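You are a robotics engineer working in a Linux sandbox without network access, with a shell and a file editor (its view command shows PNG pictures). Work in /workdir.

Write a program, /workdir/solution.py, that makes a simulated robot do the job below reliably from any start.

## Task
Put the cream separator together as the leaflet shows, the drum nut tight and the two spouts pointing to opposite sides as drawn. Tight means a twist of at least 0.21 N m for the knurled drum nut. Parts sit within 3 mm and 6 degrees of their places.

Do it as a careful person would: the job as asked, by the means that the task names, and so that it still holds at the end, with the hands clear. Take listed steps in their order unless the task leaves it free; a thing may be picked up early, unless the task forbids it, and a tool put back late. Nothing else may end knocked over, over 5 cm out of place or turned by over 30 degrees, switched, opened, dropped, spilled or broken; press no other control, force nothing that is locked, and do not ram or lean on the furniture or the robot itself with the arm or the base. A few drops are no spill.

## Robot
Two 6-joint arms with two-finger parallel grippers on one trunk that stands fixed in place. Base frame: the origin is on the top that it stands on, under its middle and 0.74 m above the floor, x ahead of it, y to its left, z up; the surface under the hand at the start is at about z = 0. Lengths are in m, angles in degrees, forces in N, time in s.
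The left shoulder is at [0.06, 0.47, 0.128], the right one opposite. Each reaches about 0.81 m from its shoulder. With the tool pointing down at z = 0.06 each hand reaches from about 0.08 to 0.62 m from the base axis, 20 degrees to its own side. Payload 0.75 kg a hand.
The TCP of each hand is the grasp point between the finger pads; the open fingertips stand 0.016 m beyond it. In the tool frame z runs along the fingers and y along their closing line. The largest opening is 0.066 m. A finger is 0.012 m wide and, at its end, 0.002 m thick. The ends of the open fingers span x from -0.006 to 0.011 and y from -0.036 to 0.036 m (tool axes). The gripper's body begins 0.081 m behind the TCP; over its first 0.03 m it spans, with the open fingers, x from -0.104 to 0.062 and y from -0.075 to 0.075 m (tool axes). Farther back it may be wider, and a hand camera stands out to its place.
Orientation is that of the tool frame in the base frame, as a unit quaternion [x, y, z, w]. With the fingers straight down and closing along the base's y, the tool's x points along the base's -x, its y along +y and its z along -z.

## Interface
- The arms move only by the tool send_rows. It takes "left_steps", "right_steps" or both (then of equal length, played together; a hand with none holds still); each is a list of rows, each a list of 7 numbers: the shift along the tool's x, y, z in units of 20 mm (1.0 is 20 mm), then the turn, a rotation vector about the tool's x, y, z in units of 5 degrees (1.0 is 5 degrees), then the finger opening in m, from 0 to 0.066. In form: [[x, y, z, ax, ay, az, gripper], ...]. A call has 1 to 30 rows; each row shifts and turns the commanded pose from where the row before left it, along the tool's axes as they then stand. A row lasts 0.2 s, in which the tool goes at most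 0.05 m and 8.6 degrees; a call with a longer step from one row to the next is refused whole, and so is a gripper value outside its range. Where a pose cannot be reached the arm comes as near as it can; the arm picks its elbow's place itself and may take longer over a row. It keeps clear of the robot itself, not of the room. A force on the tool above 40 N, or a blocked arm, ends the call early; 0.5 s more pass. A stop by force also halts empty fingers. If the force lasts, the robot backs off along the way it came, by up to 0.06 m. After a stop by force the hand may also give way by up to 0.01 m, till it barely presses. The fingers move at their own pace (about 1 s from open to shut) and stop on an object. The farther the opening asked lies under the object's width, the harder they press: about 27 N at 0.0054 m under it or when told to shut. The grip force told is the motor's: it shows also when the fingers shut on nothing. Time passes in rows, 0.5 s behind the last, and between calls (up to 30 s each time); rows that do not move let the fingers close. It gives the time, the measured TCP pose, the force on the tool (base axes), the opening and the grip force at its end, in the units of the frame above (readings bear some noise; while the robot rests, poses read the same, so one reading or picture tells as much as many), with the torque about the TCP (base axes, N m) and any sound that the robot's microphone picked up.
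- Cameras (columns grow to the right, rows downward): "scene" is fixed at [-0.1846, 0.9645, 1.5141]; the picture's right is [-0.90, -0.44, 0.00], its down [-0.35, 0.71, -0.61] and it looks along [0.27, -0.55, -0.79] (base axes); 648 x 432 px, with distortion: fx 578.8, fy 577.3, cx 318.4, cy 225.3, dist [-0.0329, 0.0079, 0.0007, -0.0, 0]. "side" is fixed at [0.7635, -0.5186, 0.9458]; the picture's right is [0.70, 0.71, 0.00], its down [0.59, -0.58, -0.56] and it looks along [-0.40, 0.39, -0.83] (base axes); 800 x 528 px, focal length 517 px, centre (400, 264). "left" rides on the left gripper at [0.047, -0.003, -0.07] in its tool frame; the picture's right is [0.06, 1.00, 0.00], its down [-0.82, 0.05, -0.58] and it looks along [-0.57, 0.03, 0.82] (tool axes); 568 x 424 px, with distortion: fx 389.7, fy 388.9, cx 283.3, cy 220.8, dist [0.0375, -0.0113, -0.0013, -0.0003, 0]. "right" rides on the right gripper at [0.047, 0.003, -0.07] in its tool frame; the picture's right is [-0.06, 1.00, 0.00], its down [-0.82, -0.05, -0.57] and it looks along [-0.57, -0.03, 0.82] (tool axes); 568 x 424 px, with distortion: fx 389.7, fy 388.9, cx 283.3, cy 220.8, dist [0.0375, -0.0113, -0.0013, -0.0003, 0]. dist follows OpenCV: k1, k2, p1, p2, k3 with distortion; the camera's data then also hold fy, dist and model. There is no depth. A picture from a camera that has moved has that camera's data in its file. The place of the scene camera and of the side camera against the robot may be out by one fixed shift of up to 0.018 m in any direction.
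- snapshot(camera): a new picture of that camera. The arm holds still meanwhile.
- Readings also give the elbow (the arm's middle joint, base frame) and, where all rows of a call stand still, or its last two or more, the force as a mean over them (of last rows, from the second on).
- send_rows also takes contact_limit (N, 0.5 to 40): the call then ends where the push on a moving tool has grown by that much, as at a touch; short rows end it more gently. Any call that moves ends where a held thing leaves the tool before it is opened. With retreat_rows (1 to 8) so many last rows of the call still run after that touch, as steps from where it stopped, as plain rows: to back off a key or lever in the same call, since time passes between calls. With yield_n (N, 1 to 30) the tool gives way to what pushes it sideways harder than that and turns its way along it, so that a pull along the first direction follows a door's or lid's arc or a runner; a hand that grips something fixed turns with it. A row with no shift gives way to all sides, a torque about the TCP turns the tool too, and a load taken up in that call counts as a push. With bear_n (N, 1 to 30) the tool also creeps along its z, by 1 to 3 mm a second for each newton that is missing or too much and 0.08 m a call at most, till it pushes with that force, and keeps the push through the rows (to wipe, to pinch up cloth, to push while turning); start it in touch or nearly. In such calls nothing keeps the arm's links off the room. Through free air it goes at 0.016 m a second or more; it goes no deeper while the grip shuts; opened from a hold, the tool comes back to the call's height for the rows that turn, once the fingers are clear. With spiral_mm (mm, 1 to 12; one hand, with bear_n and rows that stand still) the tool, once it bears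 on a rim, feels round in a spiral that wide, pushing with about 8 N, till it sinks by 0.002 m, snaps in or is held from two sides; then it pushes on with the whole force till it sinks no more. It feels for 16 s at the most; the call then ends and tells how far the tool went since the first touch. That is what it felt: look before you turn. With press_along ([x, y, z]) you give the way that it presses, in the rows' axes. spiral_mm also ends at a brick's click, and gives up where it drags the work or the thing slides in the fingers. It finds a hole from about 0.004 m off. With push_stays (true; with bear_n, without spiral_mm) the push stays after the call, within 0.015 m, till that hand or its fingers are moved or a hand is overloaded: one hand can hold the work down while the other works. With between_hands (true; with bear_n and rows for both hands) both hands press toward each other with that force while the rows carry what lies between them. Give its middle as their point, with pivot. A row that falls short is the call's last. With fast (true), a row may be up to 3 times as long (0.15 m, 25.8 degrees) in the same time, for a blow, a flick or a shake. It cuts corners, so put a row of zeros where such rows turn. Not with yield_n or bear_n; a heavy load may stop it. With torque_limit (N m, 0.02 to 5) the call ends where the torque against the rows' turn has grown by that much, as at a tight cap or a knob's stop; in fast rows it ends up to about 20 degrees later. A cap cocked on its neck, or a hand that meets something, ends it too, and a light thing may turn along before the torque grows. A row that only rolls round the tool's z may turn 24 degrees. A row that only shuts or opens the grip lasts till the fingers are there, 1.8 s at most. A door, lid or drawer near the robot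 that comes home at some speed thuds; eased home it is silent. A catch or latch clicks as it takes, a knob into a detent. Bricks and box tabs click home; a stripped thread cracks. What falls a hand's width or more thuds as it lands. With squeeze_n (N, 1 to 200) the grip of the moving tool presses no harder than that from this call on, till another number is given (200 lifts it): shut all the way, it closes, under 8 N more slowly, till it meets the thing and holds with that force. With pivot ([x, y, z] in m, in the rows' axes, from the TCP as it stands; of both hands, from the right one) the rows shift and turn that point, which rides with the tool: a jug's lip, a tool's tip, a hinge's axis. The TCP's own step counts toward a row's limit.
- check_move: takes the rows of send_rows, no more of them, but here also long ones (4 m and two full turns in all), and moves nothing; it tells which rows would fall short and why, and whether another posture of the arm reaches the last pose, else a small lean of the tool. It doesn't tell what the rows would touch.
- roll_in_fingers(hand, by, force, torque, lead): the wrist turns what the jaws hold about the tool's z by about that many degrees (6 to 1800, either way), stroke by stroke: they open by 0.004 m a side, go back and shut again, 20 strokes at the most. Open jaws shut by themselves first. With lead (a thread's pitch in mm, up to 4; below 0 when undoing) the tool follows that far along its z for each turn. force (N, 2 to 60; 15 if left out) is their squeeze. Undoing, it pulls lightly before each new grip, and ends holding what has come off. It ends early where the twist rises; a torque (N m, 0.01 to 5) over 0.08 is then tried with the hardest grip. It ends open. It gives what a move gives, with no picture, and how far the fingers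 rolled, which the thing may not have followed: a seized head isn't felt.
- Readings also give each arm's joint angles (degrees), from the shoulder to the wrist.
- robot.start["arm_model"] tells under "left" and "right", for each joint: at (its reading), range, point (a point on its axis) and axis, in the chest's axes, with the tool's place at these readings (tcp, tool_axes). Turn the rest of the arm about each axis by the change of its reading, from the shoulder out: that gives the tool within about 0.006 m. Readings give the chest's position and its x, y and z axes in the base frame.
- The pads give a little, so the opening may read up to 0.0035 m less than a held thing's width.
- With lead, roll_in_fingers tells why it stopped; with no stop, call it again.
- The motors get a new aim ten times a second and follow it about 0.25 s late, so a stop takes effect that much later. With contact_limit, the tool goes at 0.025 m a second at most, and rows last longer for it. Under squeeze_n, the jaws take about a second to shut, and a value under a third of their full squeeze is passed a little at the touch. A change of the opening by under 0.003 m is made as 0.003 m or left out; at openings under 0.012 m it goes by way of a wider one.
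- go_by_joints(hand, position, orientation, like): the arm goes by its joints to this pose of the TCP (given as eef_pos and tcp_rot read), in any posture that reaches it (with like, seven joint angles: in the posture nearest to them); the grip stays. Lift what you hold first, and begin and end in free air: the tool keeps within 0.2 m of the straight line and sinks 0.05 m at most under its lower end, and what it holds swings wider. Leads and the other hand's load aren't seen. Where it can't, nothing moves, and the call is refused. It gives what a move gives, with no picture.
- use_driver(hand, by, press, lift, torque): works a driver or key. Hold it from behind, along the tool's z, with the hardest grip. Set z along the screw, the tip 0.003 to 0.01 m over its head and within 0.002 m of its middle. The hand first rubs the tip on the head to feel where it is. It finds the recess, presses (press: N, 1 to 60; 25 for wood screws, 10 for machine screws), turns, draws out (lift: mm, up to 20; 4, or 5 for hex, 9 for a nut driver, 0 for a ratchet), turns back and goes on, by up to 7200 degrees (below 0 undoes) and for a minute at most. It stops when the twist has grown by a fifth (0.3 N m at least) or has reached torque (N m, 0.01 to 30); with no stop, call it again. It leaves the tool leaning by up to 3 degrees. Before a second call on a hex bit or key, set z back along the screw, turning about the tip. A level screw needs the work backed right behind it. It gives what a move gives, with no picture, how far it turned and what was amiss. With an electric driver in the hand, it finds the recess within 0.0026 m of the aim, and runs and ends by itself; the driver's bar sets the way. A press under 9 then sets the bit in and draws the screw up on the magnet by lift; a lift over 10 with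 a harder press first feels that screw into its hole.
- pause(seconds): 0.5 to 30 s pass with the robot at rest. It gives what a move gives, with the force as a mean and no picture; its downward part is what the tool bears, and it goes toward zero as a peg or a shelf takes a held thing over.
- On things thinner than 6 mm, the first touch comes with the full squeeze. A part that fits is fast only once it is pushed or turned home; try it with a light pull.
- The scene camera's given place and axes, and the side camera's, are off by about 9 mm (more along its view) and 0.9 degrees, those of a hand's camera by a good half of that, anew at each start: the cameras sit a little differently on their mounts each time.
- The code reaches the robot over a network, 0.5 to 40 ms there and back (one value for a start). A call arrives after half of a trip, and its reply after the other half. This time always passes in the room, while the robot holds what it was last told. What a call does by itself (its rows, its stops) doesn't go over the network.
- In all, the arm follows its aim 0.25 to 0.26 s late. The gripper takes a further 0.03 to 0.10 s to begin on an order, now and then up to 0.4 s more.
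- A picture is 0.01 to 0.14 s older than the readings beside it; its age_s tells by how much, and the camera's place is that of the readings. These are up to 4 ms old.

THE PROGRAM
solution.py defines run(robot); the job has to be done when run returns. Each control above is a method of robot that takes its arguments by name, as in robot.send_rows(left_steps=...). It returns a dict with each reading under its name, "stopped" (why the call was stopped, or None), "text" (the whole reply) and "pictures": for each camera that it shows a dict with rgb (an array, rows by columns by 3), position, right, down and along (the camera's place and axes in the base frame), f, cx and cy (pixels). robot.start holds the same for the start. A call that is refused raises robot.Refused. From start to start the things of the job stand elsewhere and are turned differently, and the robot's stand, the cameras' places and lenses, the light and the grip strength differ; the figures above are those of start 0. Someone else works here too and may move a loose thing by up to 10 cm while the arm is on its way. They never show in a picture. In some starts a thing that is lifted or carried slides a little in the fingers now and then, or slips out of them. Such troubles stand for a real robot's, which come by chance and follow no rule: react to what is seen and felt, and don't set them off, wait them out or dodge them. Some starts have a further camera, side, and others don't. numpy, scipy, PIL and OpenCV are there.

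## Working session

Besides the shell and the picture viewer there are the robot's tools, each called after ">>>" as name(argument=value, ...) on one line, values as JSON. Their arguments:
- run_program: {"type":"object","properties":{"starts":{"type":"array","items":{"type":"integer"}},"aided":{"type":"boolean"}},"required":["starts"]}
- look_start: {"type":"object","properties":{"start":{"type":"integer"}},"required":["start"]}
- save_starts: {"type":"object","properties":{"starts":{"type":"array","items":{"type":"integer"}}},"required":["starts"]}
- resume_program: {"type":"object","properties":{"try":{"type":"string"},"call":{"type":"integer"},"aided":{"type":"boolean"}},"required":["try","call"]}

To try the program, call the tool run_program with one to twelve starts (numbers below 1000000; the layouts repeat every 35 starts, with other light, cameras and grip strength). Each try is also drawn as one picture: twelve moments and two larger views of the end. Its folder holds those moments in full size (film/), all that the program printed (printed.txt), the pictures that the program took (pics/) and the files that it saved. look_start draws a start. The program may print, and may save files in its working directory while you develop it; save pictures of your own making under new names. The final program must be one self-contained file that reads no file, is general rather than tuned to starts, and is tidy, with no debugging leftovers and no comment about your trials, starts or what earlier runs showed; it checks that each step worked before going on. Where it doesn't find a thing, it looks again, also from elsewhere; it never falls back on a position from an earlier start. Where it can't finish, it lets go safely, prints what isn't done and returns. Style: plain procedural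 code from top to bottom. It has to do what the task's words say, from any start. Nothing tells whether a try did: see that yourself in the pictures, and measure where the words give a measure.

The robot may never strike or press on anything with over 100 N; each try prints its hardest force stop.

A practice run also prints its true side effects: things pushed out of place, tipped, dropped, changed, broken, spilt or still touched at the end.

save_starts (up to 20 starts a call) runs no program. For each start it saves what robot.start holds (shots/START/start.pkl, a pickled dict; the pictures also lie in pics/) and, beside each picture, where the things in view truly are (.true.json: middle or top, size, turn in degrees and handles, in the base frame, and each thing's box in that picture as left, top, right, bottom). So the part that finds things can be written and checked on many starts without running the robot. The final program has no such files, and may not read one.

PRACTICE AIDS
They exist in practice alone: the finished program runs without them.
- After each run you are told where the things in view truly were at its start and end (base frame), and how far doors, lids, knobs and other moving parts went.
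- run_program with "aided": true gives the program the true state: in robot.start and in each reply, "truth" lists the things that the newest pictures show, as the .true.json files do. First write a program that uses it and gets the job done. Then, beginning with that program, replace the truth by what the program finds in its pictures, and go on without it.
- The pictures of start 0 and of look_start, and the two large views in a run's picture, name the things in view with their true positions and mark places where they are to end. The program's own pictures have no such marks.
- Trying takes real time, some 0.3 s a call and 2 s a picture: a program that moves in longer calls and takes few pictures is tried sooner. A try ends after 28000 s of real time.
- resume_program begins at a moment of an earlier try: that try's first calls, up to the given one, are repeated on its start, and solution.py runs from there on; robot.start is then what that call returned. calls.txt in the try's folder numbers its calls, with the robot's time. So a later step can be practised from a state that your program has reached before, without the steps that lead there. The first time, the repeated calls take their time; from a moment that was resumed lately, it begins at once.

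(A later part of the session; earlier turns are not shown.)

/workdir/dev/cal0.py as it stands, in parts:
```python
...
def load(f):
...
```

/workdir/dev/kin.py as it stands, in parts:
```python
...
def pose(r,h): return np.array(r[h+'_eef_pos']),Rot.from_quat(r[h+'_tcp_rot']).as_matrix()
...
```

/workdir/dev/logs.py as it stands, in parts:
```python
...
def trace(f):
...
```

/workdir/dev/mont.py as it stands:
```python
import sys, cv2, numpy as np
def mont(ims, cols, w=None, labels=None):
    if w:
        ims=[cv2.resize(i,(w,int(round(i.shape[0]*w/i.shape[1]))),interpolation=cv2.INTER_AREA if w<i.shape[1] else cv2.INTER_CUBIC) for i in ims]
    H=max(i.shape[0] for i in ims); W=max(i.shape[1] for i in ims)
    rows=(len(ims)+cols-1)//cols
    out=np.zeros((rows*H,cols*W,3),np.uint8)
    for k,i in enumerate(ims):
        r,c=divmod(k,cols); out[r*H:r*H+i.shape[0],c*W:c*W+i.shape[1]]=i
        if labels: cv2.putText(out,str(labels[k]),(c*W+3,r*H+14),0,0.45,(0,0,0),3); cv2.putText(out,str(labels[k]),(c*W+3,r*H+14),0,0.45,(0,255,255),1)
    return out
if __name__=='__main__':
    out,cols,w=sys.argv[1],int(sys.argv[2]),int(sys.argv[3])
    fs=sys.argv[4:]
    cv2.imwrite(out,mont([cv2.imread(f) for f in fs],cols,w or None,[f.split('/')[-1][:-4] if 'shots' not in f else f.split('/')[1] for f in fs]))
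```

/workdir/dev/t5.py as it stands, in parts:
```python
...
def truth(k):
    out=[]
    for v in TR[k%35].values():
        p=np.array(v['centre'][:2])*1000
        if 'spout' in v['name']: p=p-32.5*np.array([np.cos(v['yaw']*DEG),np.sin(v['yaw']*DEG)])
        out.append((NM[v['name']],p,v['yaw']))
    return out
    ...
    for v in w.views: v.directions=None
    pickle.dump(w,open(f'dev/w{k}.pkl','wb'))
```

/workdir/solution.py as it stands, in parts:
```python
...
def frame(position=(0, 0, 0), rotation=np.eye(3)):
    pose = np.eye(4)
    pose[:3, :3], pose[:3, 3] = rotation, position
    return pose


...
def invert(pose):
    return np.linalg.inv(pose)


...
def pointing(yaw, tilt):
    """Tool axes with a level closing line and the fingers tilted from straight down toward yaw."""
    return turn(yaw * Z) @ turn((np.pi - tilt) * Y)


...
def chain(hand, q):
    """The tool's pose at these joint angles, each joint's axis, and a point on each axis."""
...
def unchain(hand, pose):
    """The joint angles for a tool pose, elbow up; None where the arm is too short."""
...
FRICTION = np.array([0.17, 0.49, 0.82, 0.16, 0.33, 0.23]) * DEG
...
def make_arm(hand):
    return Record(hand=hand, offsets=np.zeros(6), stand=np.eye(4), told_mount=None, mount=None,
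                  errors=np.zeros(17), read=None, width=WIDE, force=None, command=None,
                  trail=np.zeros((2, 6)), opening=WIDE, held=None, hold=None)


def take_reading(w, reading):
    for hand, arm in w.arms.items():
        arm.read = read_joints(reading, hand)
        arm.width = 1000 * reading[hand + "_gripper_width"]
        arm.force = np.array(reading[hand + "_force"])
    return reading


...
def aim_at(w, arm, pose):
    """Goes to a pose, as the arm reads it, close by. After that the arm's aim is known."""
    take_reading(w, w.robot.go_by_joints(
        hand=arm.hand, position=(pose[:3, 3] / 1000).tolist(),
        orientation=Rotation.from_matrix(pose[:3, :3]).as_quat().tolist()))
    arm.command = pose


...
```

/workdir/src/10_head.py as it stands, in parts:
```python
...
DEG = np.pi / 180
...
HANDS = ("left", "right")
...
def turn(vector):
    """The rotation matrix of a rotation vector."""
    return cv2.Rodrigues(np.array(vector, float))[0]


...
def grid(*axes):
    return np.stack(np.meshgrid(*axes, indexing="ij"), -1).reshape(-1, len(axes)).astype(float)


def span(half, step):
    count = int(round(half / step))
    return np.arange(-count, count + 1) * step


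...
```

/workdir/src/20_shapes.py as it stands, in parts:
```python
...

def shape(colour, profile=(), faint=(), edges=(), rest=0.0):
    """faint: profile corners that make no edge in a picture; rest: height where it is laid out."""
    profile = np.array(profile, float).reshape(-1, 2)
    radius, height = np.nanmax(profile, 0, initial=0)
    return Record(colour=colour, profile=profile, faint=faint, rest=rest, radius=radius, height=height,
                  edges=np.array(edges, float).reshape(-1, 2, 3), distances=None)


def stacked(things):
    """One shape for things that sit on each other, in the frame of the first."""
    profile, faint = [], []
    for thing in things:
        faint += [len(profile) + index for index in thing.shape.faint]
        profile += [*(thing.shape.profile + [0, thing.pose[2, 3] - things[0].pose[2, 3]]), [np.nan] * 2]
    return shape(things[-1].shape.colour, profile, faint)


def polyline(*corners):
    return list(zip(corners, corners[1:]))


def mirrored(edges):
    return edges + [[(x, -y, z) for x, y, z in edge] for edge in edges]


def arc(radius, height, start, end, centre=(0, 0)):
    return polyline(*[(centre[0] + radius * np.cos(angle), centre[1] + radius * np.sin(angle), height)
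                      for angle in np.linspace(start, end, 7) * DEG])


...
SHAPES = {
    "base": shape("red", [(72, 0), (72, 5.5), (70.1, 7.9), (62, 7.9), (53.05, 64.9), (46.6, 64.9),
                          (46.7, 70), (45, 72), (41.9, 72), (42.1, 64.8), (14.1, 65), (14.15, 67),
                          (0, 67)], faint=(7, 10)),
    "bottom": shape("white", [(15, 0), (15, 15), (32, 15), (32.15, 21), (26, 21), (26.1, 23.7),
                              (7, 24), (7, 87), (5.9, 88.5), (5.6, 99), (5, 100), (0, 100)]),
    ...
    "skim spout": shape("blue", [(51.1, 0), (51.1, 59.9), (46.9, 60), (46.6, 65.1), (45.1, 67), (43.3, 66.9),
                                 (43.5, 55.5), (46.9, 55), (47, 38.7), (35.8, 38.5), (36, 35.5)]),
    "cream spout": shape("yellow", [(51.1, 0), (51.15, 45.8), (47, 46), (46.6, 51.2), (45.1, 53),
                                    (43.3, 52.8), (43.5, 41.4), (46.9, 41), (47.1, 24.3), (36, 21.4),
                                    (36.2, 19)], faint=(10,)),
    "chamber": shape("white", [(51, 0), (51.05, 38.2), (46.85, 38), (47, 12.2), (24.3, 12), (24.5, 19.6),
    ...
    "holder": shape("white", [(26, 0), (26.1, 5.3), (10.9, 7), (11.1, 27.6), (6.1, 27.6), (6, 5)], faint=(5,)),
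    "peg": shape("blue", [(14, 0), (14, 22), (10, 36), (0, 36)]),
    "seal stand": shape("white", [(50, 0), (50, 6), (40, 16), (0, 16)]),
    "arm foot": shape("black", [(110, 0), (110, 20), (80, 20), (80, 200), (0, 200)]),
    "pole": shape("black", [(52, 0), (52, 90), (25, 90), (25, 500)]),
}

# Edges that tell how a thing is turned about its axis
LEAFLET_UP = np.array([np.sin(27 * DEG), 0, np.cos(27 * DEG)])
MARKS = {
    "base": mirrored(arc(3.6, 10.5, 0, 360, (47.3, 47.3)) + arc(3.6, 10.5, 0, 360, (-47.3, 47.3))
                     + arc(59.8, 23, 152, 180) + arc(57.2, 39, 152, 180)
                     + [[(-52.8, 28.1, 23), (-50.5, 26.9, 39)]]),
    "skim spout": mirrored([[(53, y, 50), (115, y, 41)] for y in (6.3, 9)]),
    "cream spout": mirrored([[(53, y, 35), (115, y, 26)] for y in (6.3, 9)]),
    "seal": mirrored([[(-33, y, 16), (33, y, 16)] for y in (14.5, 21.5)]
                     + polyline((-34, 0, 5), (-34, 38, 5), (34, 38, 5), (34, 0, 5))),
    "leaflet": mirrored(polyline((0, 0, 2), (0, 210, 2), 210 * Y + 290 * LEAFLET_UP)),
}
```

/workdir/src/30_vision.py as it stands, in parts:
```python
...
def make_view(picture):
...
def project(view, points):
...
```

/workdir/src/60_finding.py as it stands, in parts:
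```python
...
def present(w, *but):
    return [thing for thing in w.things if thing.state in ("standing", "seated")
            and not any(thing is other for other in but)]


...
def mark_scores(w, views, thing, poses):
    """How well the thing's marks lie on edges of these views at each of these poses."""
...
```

```bash
cd /workdir; cat > /tmp/q.py <<'EOF'
import sys; sys.path.insert(0,'/workdir/dev')
from logs import *
T=trace('runs/010_start0')
for h in HANDS:
    print(h)
    R=[t for t in T if t['h']==h and 'left_steps' in t['args'] and 'right_steps' in t['args']]
    for t in R[27:54]:
        print(t['n'],(t['aims'][-1]-R[27]['aims'][-1])/DEG,(t['q']-R[27]['q'])/DEG)
EOF
python /tmp/q.py
```

```text
left
30 [0. 0. 0. 0. 0. 0.] [0. 0. 0. 0. 0. 0.]
31 [ 0.03  0.   -0.   -0.   -0.    0.03] [ 0.02 -0.   -0.01  0.01  0.    0.01]
32 [ 0.06  0.01 -0.01 -0.   -0.    0.06] [ 0.02  0.01 -0.05  0.01  0.03  0.01]
33 [ 0.09  0.01 -0.01 -0.   -0.    0.09] [ 0.02 -0.01 -0.06  0.02  0.    0.01]
34 [ 0.12  0.01 -0.01 -0.   -0.    0.12] [ 0.19 -0.05 -0.05  0.    0.04  0.2 ]
35 [ 0.14  0.02 -0.02 -0.   -0.    0.14] [ 0.19 -0.05 -0.07  0.01  0.04  0.2 ]
36 [ 0.17  0.02 -0.02 -0.   -0.    0.17] [ 0.21 -0.05 -0.07  0.02  0.03  0.2 ]
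37 [ 0.2   0.03 -0.03 -0.   -0.    0.2 ] [ 0.22 -0.05 -0.06  0.02  0.04  0.21]
38 [ 0.23  0.03 -0.03 -0.   -0.    0.23] [ 0.22 -0.06 -0.07  0.02  0.04  0.21]
39 [ 0.26  0.03 -0.03 -0.   -0.    0.26] [ 0.22 -0.08 -0.06  0.03  0.02  0.21]
40 [ 0.29  0.04 -0.04 -0.   -0.    0.29] [ 0.23 -0.07 -0.07  0.04  0.01  0.21]
41 [ 0.32  0.04 -0.04 -0.   -0.    0.32] [ 0.23 -0.08 -0.07  0.04  0.02  0.21]
42 [ 0.35  0.05 -0.04 -0.   -0.    0.35] [ 0.23 -0.11 -0.06  0.04 -0.    0.21]
43 [ 0.37  0.05 -0.05 -0.   -0.    0.37] [ 0.24 -0.12 -0.06  0.05  0.01  0.22]
44 [ 0.4   0.05 -0.05 -0.   -0.    0.4 ] [ 0.24 -0.12 -0.06  0.05  0.01  0.22]
45 [ 0.43  0.06 -0.06 -0.   -0.    0.43] [ 0.34 -0.11 -0.09  0.04  0.    0.31]
46 [ 0.46  0.06 -0.06 -0.   -0.    0.46] [ 0.34 -0.11 -0.1   0.05 -0.    0.32]
47 [ 0.49  0.06 -0.06 -0.   -0.    0.49] [ 0.34 -0.13 -0.1   0.05 -0.02  0.32]
48 [ 0.52  0.07 -0.07 -0.   -0.    0.52] [ 0.35 -0.14 -0.1   0.06 -0.02  0.32]
49 [ 0.55  0.07 -0.07 -0.   -0.    0.55] [ 0.35 -0.15 -0.11  0.06 -0.01  0.32]
50 [ 0.58  0.08 -0.08 -0.   -0.    0.58] [ 0.33 -0.14 -0.12  0.11 -0.02  0.31]
51 [ 0.6   0.08 -0.08 -0.   -0.    0.6 ] [ 0.34 -0.15 -0.12  0.12 -0.01  0.32]
52 [ 0.63  0.08 -0.08 -0.   -0.    0.63] [ 0.53 -0.15 -0.14  0.12 -0.01  1.02]
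53 [ 0.66  0.09 -0.09 -0.   -0.    0.66] [ 0.55 -0.16 -0.15  0.13 -0.01  1.01]
54 [ 0.69  0.09 -0.09 -0.   -0.    0.69] [ 0.56 -0.15 -0.17  0.13 -0.01  1.01]
55 [ 0.72  0.1  -0.1  -0.   -0.    0.72] [ 0.72 -0.16 -0.18  0.11 -0.01  1.21]
56 [ 0.75  0.1  -0.1  -0.   -0.    0.75] [ 0.75 -0.14 -0.2   0.04  0.01  1.26]
right
30 [0. 0. 0. 0. 0. 0.] [0. 0. 0. 0. 0. 0.]
31 [ 0.04  0.01 -0.01 -0.    0.    0.04] [ 0.02 -0.01 -0.02 -0.    0.   -0.03]
32 [ 0.07  0.01 -0.02 -0.    0.    0.07] [ 0.2  -0.02 -0.05 -0.02 -0.03  0.16]
33 [ 0.11  0.02 -0.03 -0.    0.01  0.11] [ 0.21 -0.02 -0.08 -0.02 -0.03  0.16]
34 [ 0.15  0.03 -0.03 -0.    0.01  0.15] [ 0.22 -0.03 -0.1  -0.02 -0.02  0.16]
35 [ 0.19  0.03 -0.04 -0.    0.01  0.19] [ 0.23 -0.03 -0.11 -0.01 -0.02  0.17]
36 [ 0.22  0.04 -0.05 -0.    0.01  0.22] [ 0.23 -0.05 -0.11 -0.02 -0.04  0.17]
37 [ 0.26  0.05 -0.06 -0.    0.01  0.26] [ 0.23 -0.06 -0.12 -0.02 -0.04  0.17]
38 [ 0.3   0.05 -0.07 -0.    0.02  0.3 ] [ 0.23 -0.06 -0.14 -0.02 -0.04  0.17]
39 [ 0.33  0.06 -0.08 -0.    0.02  0.33] [ 0.41 -0.03 -0.2  -0.03 -0.02  0.36]
40 [ 0.37  0.07 -0.09 -0.    0.02  0.37] [ 0.41 -0.03 -0.2  -0.03 -0.02  0.36]
41 [ 0.41  0.08 -0.1  -0.    0.02  0.41] [ 0.41 -0.03 -0.21 -0.03 -0.02  0.36]
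42 [ 0.45  0.08 -0.11 -0.    0.02  0.45] [ 0.41 -0.03 -0.21 -0.03 -0.02  0.36]
43 [ 0.48  0.09 -0.11 -0.    0.02  0.48] [ 0.43 -0.04 -0.22 -0.02 -0.02  0.37]
44 [ 0.52  0.1  -0.12 -0.    0.03  0.52] [ 0.43 -0.04 -0.22 -0.02 -0.02  0.37]
45 [ 0.56  0.1  -0.13 -0.    0.03  0.56] [ 0.44 -0.05 -0.23 -0.02 -0.02  0.37]
46 [ 0.59  0.11 -0.14 -0.    0.03  0.59] [ 0.6  -0.09 -0.24 -0.03  0.01  0.56]
47 [ 0.63  0.12 -0.15 -0.    0.03  0.63] [ 0.6  -0.09 -0.24 -0.03  0.01  0.56]
48 [ 0.67  0.13 -0.16 -0.    0.03  0.67] [ 0.62 -0.12 -0.23 -0.02 -0.    0.56]
49 [ 0.71  0.13 -0.17 -0.    0.04  0.71] [ 0.62 -0.14 -0.22 -0.04 -0.02  0.57]
50 [ 0.74  0.14 -0.18 -0.    0.04  0.74] [ 0.62 -0.14 -0.25 -0.03 -0.03  0.57]
51 [ 0.78  0.15 -0.19 -0.    0.04  0.78] [ 0.62 -0.15 -0.26 -0.03 -0.02  0.57]
52 [ 0.82  0.15 -0.2  -0.    0.04  0.82] [ 0.63 -0.1  -0.29 -0.03 -0.02  0.57]
53 [ 0.85  0.16 -0.21 -0.    0.05  0.85] [ 0.62 -0.11 -0.3  -0.01 -0.06  0.57]
54 [ 0.89  0.17 -0.22 -0.    0.05  0.89] [ 0.79 -0.15 -0.32 -0.05 -0.02  0.8 ]
55 [ 0.93  0.18 -0.23 -0.    0.05  0.93] [ 0.79 -0.16 -0.33 -0.05 -0.01  0.8 ]
56 [ 0.97  0.18 -0.24 -0.    0.05  0.97] [ 0.8  -0.16 -0.35 -0.04 -0.01  0.8 ]
```

```bash
cd /workdir; cat > dev/exp6.py <<'EOF'

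def run(robot):
    w = Record(robot=robot, arms={h: make_arm(h) for h in HANDS}); take_reading(w, robot.start)
    L, R = w.arms['left'], w.arms['right']
    aim_at(w, L, frame([420, 150, 200], pointing(-30 * DEG, 20 * DEG))); aim_at(w, R, frame([500, -250, 200], pointing(15 * DEG, 20 * DEG)))
    q0 = {h: unchain(h, w.arms[h].command) for h in HANDS}
    def go(seq):
        st = {}
        for h in HANDS:
            a = w.arms[h]; st[h + '_steps'] = []
            for dq in seq:
                p = chain(h, q0[h] + dq * DEG)[0]; d = invert(a.command) @ p; a.command = p
                st[h + '_steps'].append(np.r_[d[:3, 3] / 20, Rotation.from_matrix(d[:3, :3]).as_rotvec() / 5 / DEG, .066].round(9).tolist())
        robot.send_rows(**st)
    rng = np.random.default_rng(0); u = np.array([1, 1, -1, 1, -1, 1.]); F = FRICTION / DEG; S = np.array([.18, .6, .4, .4, .3, .3])
    P = [lambda: [-(2 * F + 3 * S)] * 2 + [0 * F] * 2,
         lambda: [-(2 * F + 3 * S)] * 2 + [-2 * S, -S, 0 * F, 0 * F],
         lambda: [-(2 * F + 1.5 * S)] * 2 + [0 * F] * 2,
         lambda: [-(2 * F + 6 * S) * .5] + [-(2 * F + 6 * S)] * 2 + [-4 * S, -2 * S, -.7 * S, 0 * F, 0 * F],
         lambda: [k * (F + S) for k in (1.6, -1.4, 1.2, -1, .85, -.7, .55, -.4, .2, 0)],
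         lambda: [k * (F + S) for k in (1.4, 1.4, -1.1, -1.1, .85, .85, -.65, -.65, .45, .45, 0)],
         lambda: [-(2 * F + 3 * S)] * 2 + [0 * F, -F, -F]]
    for p in P:
        for i in range(9):
            g = rng.uniform(-.3, .3, 6); go([g + u * d for d in p()])
    aim_at(w, L, frame([300, 90, 170], pointing(-22 * DEG, 0))); aim_at(w, R, frame([240, -160, 200], pointing(72 * DEG, 50 * DEG)))
    robot.snapshot(camera='right'); aim_at(w, L, frame([300, 90, 170], pointing(68 * DEG, 0))); robot.snapshot(camera='right')
    robot.snapshot(camera='side'); aim_at(w, L, frame([300, 90, 170], pointing(-112 * DEG, 0))); robot.snapshot(camera='right')
EOF
cat src/*.py dev/exp6.py dev/harness.py > solution.py
```

```text
(no output)
```

>>> run_program(starts=[0])

```text
start 0: the program ran to its end; ended at 129 s after 73 calls; force stops 0; side effects: none; picture: runs/011_start0/film.png
truly, at the start (base frame, m): drum bottom middle [0.163, -0.176, 0.05], turned 3.0 degrees; drum seal middle [0.247, 0.019, 0.018], turned -97.0 degrees; milk distributor middle [0.261, -0.11, 0.027], turned -168.0 degrees; cone disc middle [0.377, 0.397, 0.028], turned -100.0 degrees; cone disc middle [0.363, 0.318, 0.028], turned -100.0 degrees; cone disc middle [0.35, 0.239, 0.028], turned -100.0 degrees; cone disc middle [0.456, 0.383, 0.028], turned -100.0 degrees; cone disc middle [0.442, 0.304, 0.028], turned -100.0 degrees; cone disc middle [0.428, 0.225, 0.028], turned -100.0 degrees; cone disc middle [0.535, 0.369, 0.028], turned -100.0 degrees; cone disc middle [0.521, 0.29, 0.028], turned -100.0 degrees; brass top disc middle [0.507, 0.212, 0.032], turned -100.0 degrees; drum hood middle [0.349, 0.114, 0.031], turned 168.0 degrees; skim milk spout middle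 [0.407, -0.233, 0.034], turned -95.0 degrees; cream spout middle [0.265, -0.467, 0.027], turned -88.0 degrees; float chamber middle [0.078, -0.301, 0.019], turned 57.0 degrees
truly, at the end (base frame, m): drum bottom middle [0.163, -0.176, 0.05], turned 3.0 degrees; drum seal middle [0.247, 0.019, 0.018], turned -97.0 degrees; milk distributor middle [0.261, -0.11, 0.027], turned -168.0 degrees; cone disc middle [0.377, 0.397, 0.028], turned -100.0 degrees; cone disc middle [0.363, 0.318, 0.028], turned -100.0 degrees; cone disc middle [0.35, 0.239, 0.028], turned -100.0 degrees; cone disc middle [0.456, 0.383, 0.028], turned -100.0 degrees; cone disc middle [0.442, 0.304, 0.028], turned -100.0 degrees; cone disc middle [0.428, 0.225, 0.028], turned -100.0 degrees; cone disc middle [0.535, 0.369, 0.028], turned -100.0 degrees; cone disc middle [0.521, 0.29, 0.028], turned -100.0 degrees; brass top disc middle [0.507, 0.212, 0.032], turned -100.0 degrees; drum hood middle [0.349, 0.114, 0.031], turned 168.0 degrees; skim milk spout middle [0.407, -0.233, 0.034], turned -95.0 degrees; cream spout middle [0.265, -0.467, 0.027], turned -88.0 degrees; float chamber middle [0.078, -0.301, 0.019], turned 57.0 degrees
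calls 73 t 129.5 cpu 1
```

```bash
cd /workdir; cat > /tmp/q.py <<'EOF'
import sys; sys.path.insert(0,'/workdir/dev')
from logs import *
T=trace('runs/011_start0')
for h in HANDS:
    print(h)
    R=[t for t in T if t['h']==h and 'left_steps' in t['args'] and 'right_steps' in t['args']]
    for p in range(7):
        E=np.array([(t['aims'][-1 if p<6 else -3]-t['q'])/DEG for t in R[9*p:9*p+9]])
        D=np.array([chain(h,t['q'])[0][:3,3]-chain(h,t['aims'][-1 if p<6 else -3])[0][:3,3] for t in R[9*p:9*p+9]])
        print(p,'mean',E.mean(0),'std',E.std(0,ddof=1),'xyz',D.std(0,ddof=1))
L=pickle.load(open('runs/011_start0/log.pkl','rb'))
w=pickle.load(open('dev/w13.pkl','rb'))
EOF
python /tmp/q.py; ls runs/011_start0/pics; python dev/mont.py dev/v/a.png 2 800 $(ls runs/011_start0/pics/*.png | grep -v 000_)
```

```text
left
0 mean [ 0.14 -0.31 -0.66  0.26 -0.52  0.18] std [0.05 0.13 0.24 0.12 0.18 0.2 ] xyz [0.41 0.38 0.57]
1 mean [ 0.14 -0.31 -0.61  0.22 -0.43  0.08] std [0.08 0.09 0.14 0.17 0.13 0.14] xyz [0.75 0.19 0.27]
2 mean [ 0.2  -0.48 -0.58  0.23 -0.55  0.12] std [0.07 0.13 0.2  0.09 0.16 0.2 ] xyz [0.72 0.55 0.51]
3 mean [ 0.16 -0.31 -0.65  0.3  -0.49  0.  ] std [0.06 0.09 0.16 0.11 0.11 0.09] xyz [0.42 0.37 0.36]
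4 mean [ 0.   -1.29 -0.41  0.03 -0.19 -0.05] std [0.07 0.11 0.11 0.05 0.1  0.11] xyz [0.39 0.43 1.32]
5 mean [-0.07 -1.19 -0.48 -0.01 -0.03 -0.25] std [0.05 0.13 0.11 0.08 0.08 0.12] xyz [0.39 0.44 0.94]
6 mean [ 0.15  0.25 -1.58  0.27 -0.45  0.13] std [0.08 0.1  0.15 0.14 0.14 0.14] xyz [0.5  0.49 0.55]
right
0 mean [ 0.16 -0.31 -0.65  0.15 -0.44  0.2 ] std [0.1  0.11 0.17 0.13 0.14 0.21] xyz [0.56 0.47 0.52]
1 mean [ 0.12 -0.28 -0.65  0.11 -0.38  0.22] std [0.03 0.14 0.2  0.11 0.22 0.12] xyz [0.4  0.4  0.45]
2 mean [ 0.18 -0.45 -0.67  0.09 -0.4   0.17] std [0.05 0.1  0.3  0.08 0.25 0.22] xyz [0.56 0.53 1.96]
3 mean [ 0.12 -0.28 -0.57  0.19 -0.54  0.2 ] std [0.04 0.06 0.13 0.12 0.13 0.14] xyz [0.39 0.47 0.28]
4 mean [ 0.02 -1.3  -0.16 -0.1  -0.34  0.05] std [0.03 0.13 0.14 0.07 0.07 0.08] xyz [0.43 0.29 1.66]
5 mean [ 0.08 -1.32 -0.07 -0.19 -0.26  0.01] std [0.04 0.08 0.19 0.09 0.11 0.19] xyz [0.51 0.31 1.04]
6 mean [ 0.41  0.14 -1.24  0.1  -0.5   0.43] std [0.06 0.1  0.19 0.14 0.08 0.16] xyz [0.55 0.5  0.57]
000_left.json
000_left.png
000_right.json
000_right.png
000_scene.json
000_scene.png
000_side.json
000_side.png
090_right.json
090_right.png
092_right.json
092_right.png
093_side.json
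093_side.png
095_right.json
095_right.png
```

View /workdir/dev/v/a.png

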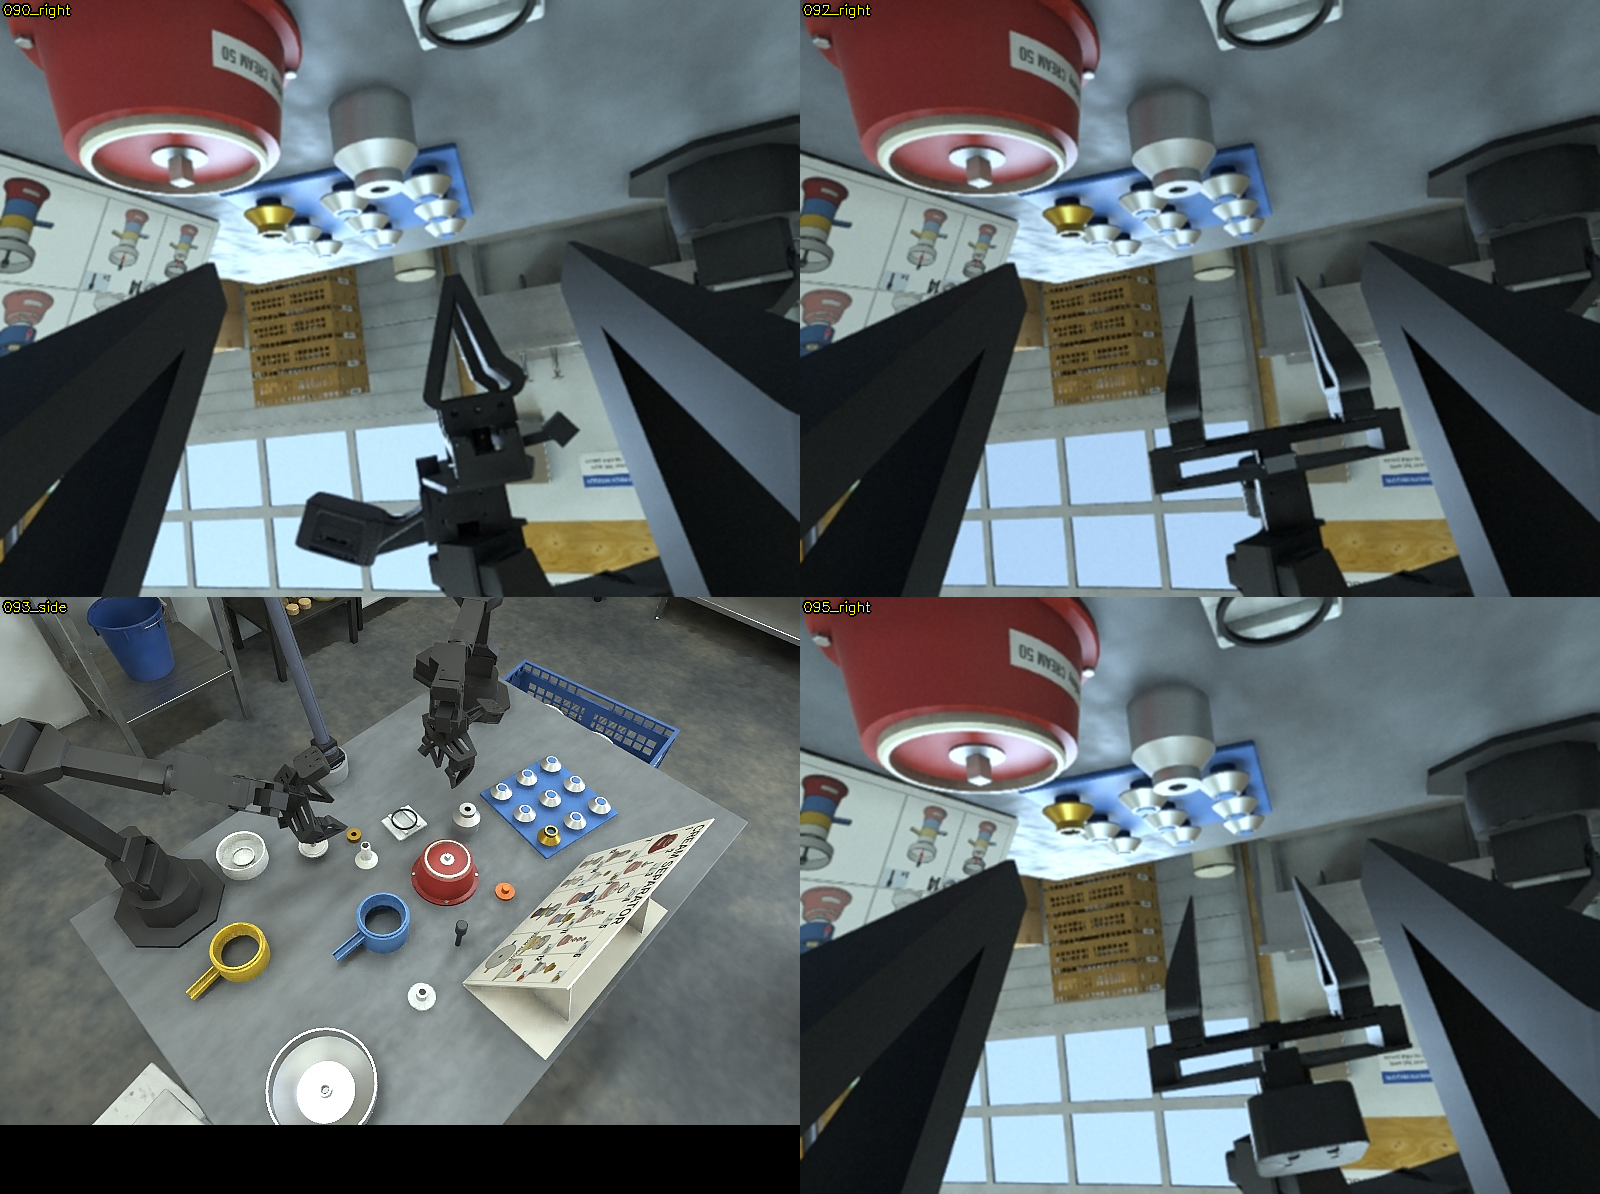

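```bash
cd /workdir; cat > /tmp/q.py <<'EOF'
import sys; sys.path.insert(0,'/workdir/dev')
from logs import *
ims=[]
for k in range(35):
    S=pickle.load(open(f'shots/{k}/start.pkl','rb')); P=S['pictures']; n='side' if 'side' in P else 'scene'; v=make_view(P[n])
    a,b=np.meshgrid(np.arange(220),np.arange(200)); Q=np.stack([720-b*1.6,-70-a*1.6,a*0+30],-1)
    ims.append(cv2.remap(v.rgb[:,:,::-1],project(v,Q).astype(np.float32),None,cv2.INTER_CUBIC))
cv2.imwrite('dev/v/a.png',mont(ims,7,None,list(range(35))))
EOF
python /tmp/q.py
```

```text
(no output)
```

View /workdir/dev/v/a.png

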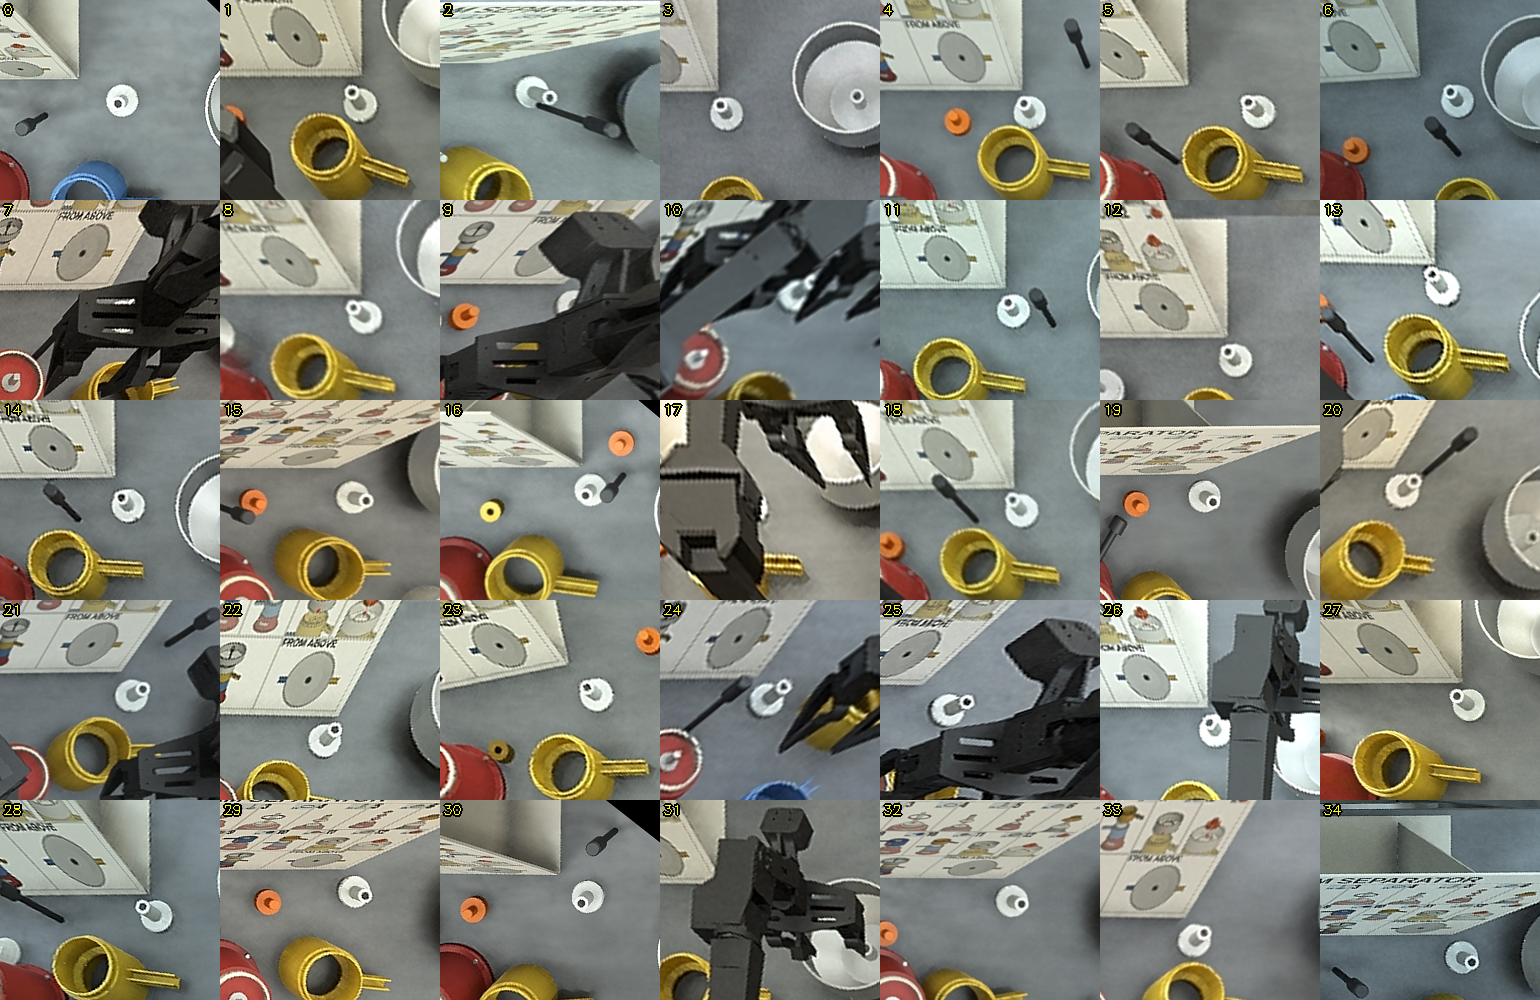

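```bash
cd /workdir; python - <<'EOF'
import re
p='src/20_shapes.py'; s=open(p).read()
s=s.replace('''def shape(colour, profile=(), faint=(), edges=(), rest=0.0):
    """faint: profile corners that make no edge in a picture; rest: height where it is laid out."""
    profile = np.array(profile, float).reshape(-1, 2)
    radius, height = np.nanmax(profile, 0, initial=0)
    return Record(colour=colour, profile=profile, faint=faint, rest=rest, radius=radius, height=height,
                  edges=np.array(edges, float).reshape(-1, 2, 3), distances=None)


def stacked(things):
    """One shape for things that sit on each other, in the frame of the first."""
    profile, faint = [], []
    for thing in things:
        faint += [len(profile) + index for index in thing.shape.faint]
        profile += [*(thing.shape.profile + [0, thing.pose[2, 3] - things[0].pose[2, 3]]), [np.nan] * 2]
    return shape(things[-1].shape.colour, profile, faint)
''','''def shape(colour, profile=(), faint=(), edges=(), box=None, rest=0.0):
    """faint: profile corners that make no edge in a picture; box: the low and high corner of
    what stands out from the profile; rest: the height at which it is laid out."""
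    profile = np.array(profile, float).reshape(-1, 2)
    radius, height = profile.max(0, initial=0)
    return Record(colour=colour, profile=profile, faint=faint, rest=rest, radius=radius, height=height,
                  edges=np.array(edges, float).reshape(-1, 2, 3), distances=None,
                  box=None if box is None else np.array(box, float))
''')
s=s.replace('''(43.5, 55.5), (46.9, 55), (47, 38.7), (35.8, 38.5), (36, 35.5)]),''','''(43.5, 55.5), (46.9, 55), (47, 38.7), (35.8, 38.5), (36, 35.5)],
                        box=[(50, -9, 26), (117, 9, 49)]),''')
s=s.replace('''(36.2, 19)], faint=(10,)),''','''(36.2, 19)], faint=(10,), box=[(50, -9, 10), (117, 9, 35)]),''')
s=s.replace('''    "peg": shape("blue", [(14, 0), (14, 22), (10, 36), (0, 36)]),
    "seal stand": shape("white", [(50, 0), (50, 6), (40, 16), (0, 16)]),
    "arm foot": shape("black", [(110, 0), (110, 20), (80, 20), (80, 200), (0, 200)]),
    "pole": shape("black", [(52, 0), (52, 90), (25, 90), (25, 500)]),
}
''','''    "peg": shape("blue", [(14, 0), (14, 22), (10, 36), (0, 36)]),
    "seal stand": shape("white", [(50, 0), (50, 6), (40, 16), (0, 16)]),
    "arm foot": shape("black", [(110, 0), (110, 20), (60, 20), (60, 150), (0, 150)]),
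    "pole": shape("black", [(52, 0), (52, 90), (25, 90), (25, 600), (0, 600)]),
    "leaflet": shape("white", box=[(0, -212, 0), (170, 212, 305)]),
}
''')
i=s.index('# Edges that tell')
s=s[:i]+'''# Edges that tell how a thing is turned about its axis
LEAFLET_LEAN = turn(27 * DEG * Y)
MARKS = {
    "base": mirrored(arc(3.8, 11, 0, 360, (47.1, 47.1)) + arc(3.8, 11, 0, 360, (-47.1, 47.1))),
    "skim spout": mirrored([[(53, y, 48), (115, y, 38)] for y in (6.3, 8.9)]),
    "cream spout": mirrored([[(53, y, 34), (115, y, 22)] for y in (6.3, 8.9)]),
    "seal": mirrored([[(-33, y, 0), (33, y, 0)] for y in (14.5, 21.5)]
                     + polyline((-34, 0, -11), (-34, 38, -11), (34, 38, -11), (34, 0, -11))),
    "leaflet": mirrored(polyline((0, 0, 2), (0, 210, 2), LEAFLET_LEAN @ (0, 210, 290))),
}
'''
open(p,'w').write(s)
EOF
cat > /tmp/q.py <<'EOF'
import sys; sys.path.insert(0,'/workdir/dev')
from logs import *
from t5 import truth
W={k:pickle.load(open(f'dev/w{k}.pkl','rb')) for k in (13,16,18,25,30)}
D=[]
for k,w in W.items():
    for t in w.things: t.shape=SHAPES[t.name]
    t=[t for t in present(w) if t.name=='seal'][0]; V=[v for v in w.views if any(s.thing is t for s in v.sightings)]; y=[y for n,p,y in truth(k) if n=='seal'][0]+90
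    D.append((w,V,t,y))
    yaws=span(90,1); sc=mark_scores(w,V,t,[frame(t.pose[:3,3],turn(a*DEG*Z)) for a in yaws]); print(k,y,yaws[sc.argmax()],sc.max(),np.median(sc))
def tot(x):
    MARKS['seal']=mirrored(polyline((-x[0],0,x[2]),(-x[0],x[1],x[2]),(x[0],x[1],x[2]),(x[0],0,x[2])))
    return np.mean([mark_scores(w,V,t,[frame(t.pose[:3,3],turn(y*DEG*Z))])[0] for w,V,t,y in D])
R=sorted([(tot(x),tuple(x)) for x in grid(np.arange(32,42,1),np.arange(32,42,1),np.arange(-16,-7,2))])[::-1]; print(R[:6])
def tot(x):
    MARKS['seal']=mirrored([[(-25,x[0],x[1]),(25,x[0],x[1])]])
    return np.mean([mark_scores(w,V,t,[frame(t.pose[:3,3],turn(y*DEG*Z))])[0] for w,V,t,y in D])
R=sorted([(round(tot(x),2),tuple(x.tolist())) for x in grid(np.arange(12,24,.5),np.arange(-12,2,2))])[::-1]; print(R[:12])
EOF
python /tmp/q.py
```

```text
13 -7.0 -8 0.23360010670935039 0.08569017010777823
16 27.0 27 0.28936583642465996 0.08029755761953904
18 26.0 26 0.2653878942881501 0.07646329907427656
25 18.0 17 0.3054827026351942 0.09096501345636294
30 28.0 27 0.2627197975964579 0.08577269770467429
[(np.float64(0.4838338338434209), (np.float64(36.0), np.float64(40.0), np.float64(-10.0))), (np.float64(0.45294362105098446), (np.float64(35.0), np.float64(40.0), np.float64(-10.0))), (np.float64(0.4463559263257655), (np.float64(36.0), np.float64(39.0), np.float64(-10.0))), (np.float64(0.4364765940701588), (np.float64(36.0), np.float64(41.0), np.float64(-10.0))), (np.float64(0.43608662426705475), (np.float64(36.0), np.float64(40.0), np.float64(-12.0))), (np.float64(0.43414269406003825), (np.float64(36.0), np.float64(40.0), np.float64(-8.0)))]
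[(np.float64(0.3), (22.0, 0.0)), (np.float64(0.3), (21.5, 0.0)), (np.float64(0.29), (14.5, -2.0)), (np.float64(0.28), (17.5, -12.0)), (np.float64(0.28), (17.0, -12.0)), (np.float64(0.28), (16.5, -12.0)), (np.float64(0.28), (16.0, -10.0)), (np.float64(0.28), (16.0, -12.0)), (np.float64(0.28), (15.5, -10.0)), (np.float64(0.28), (15.0, -10.0)), (np.float64(0.28), (14.5, -10.0)), (np.float64(0.28), (14.0, 0.0))]
```

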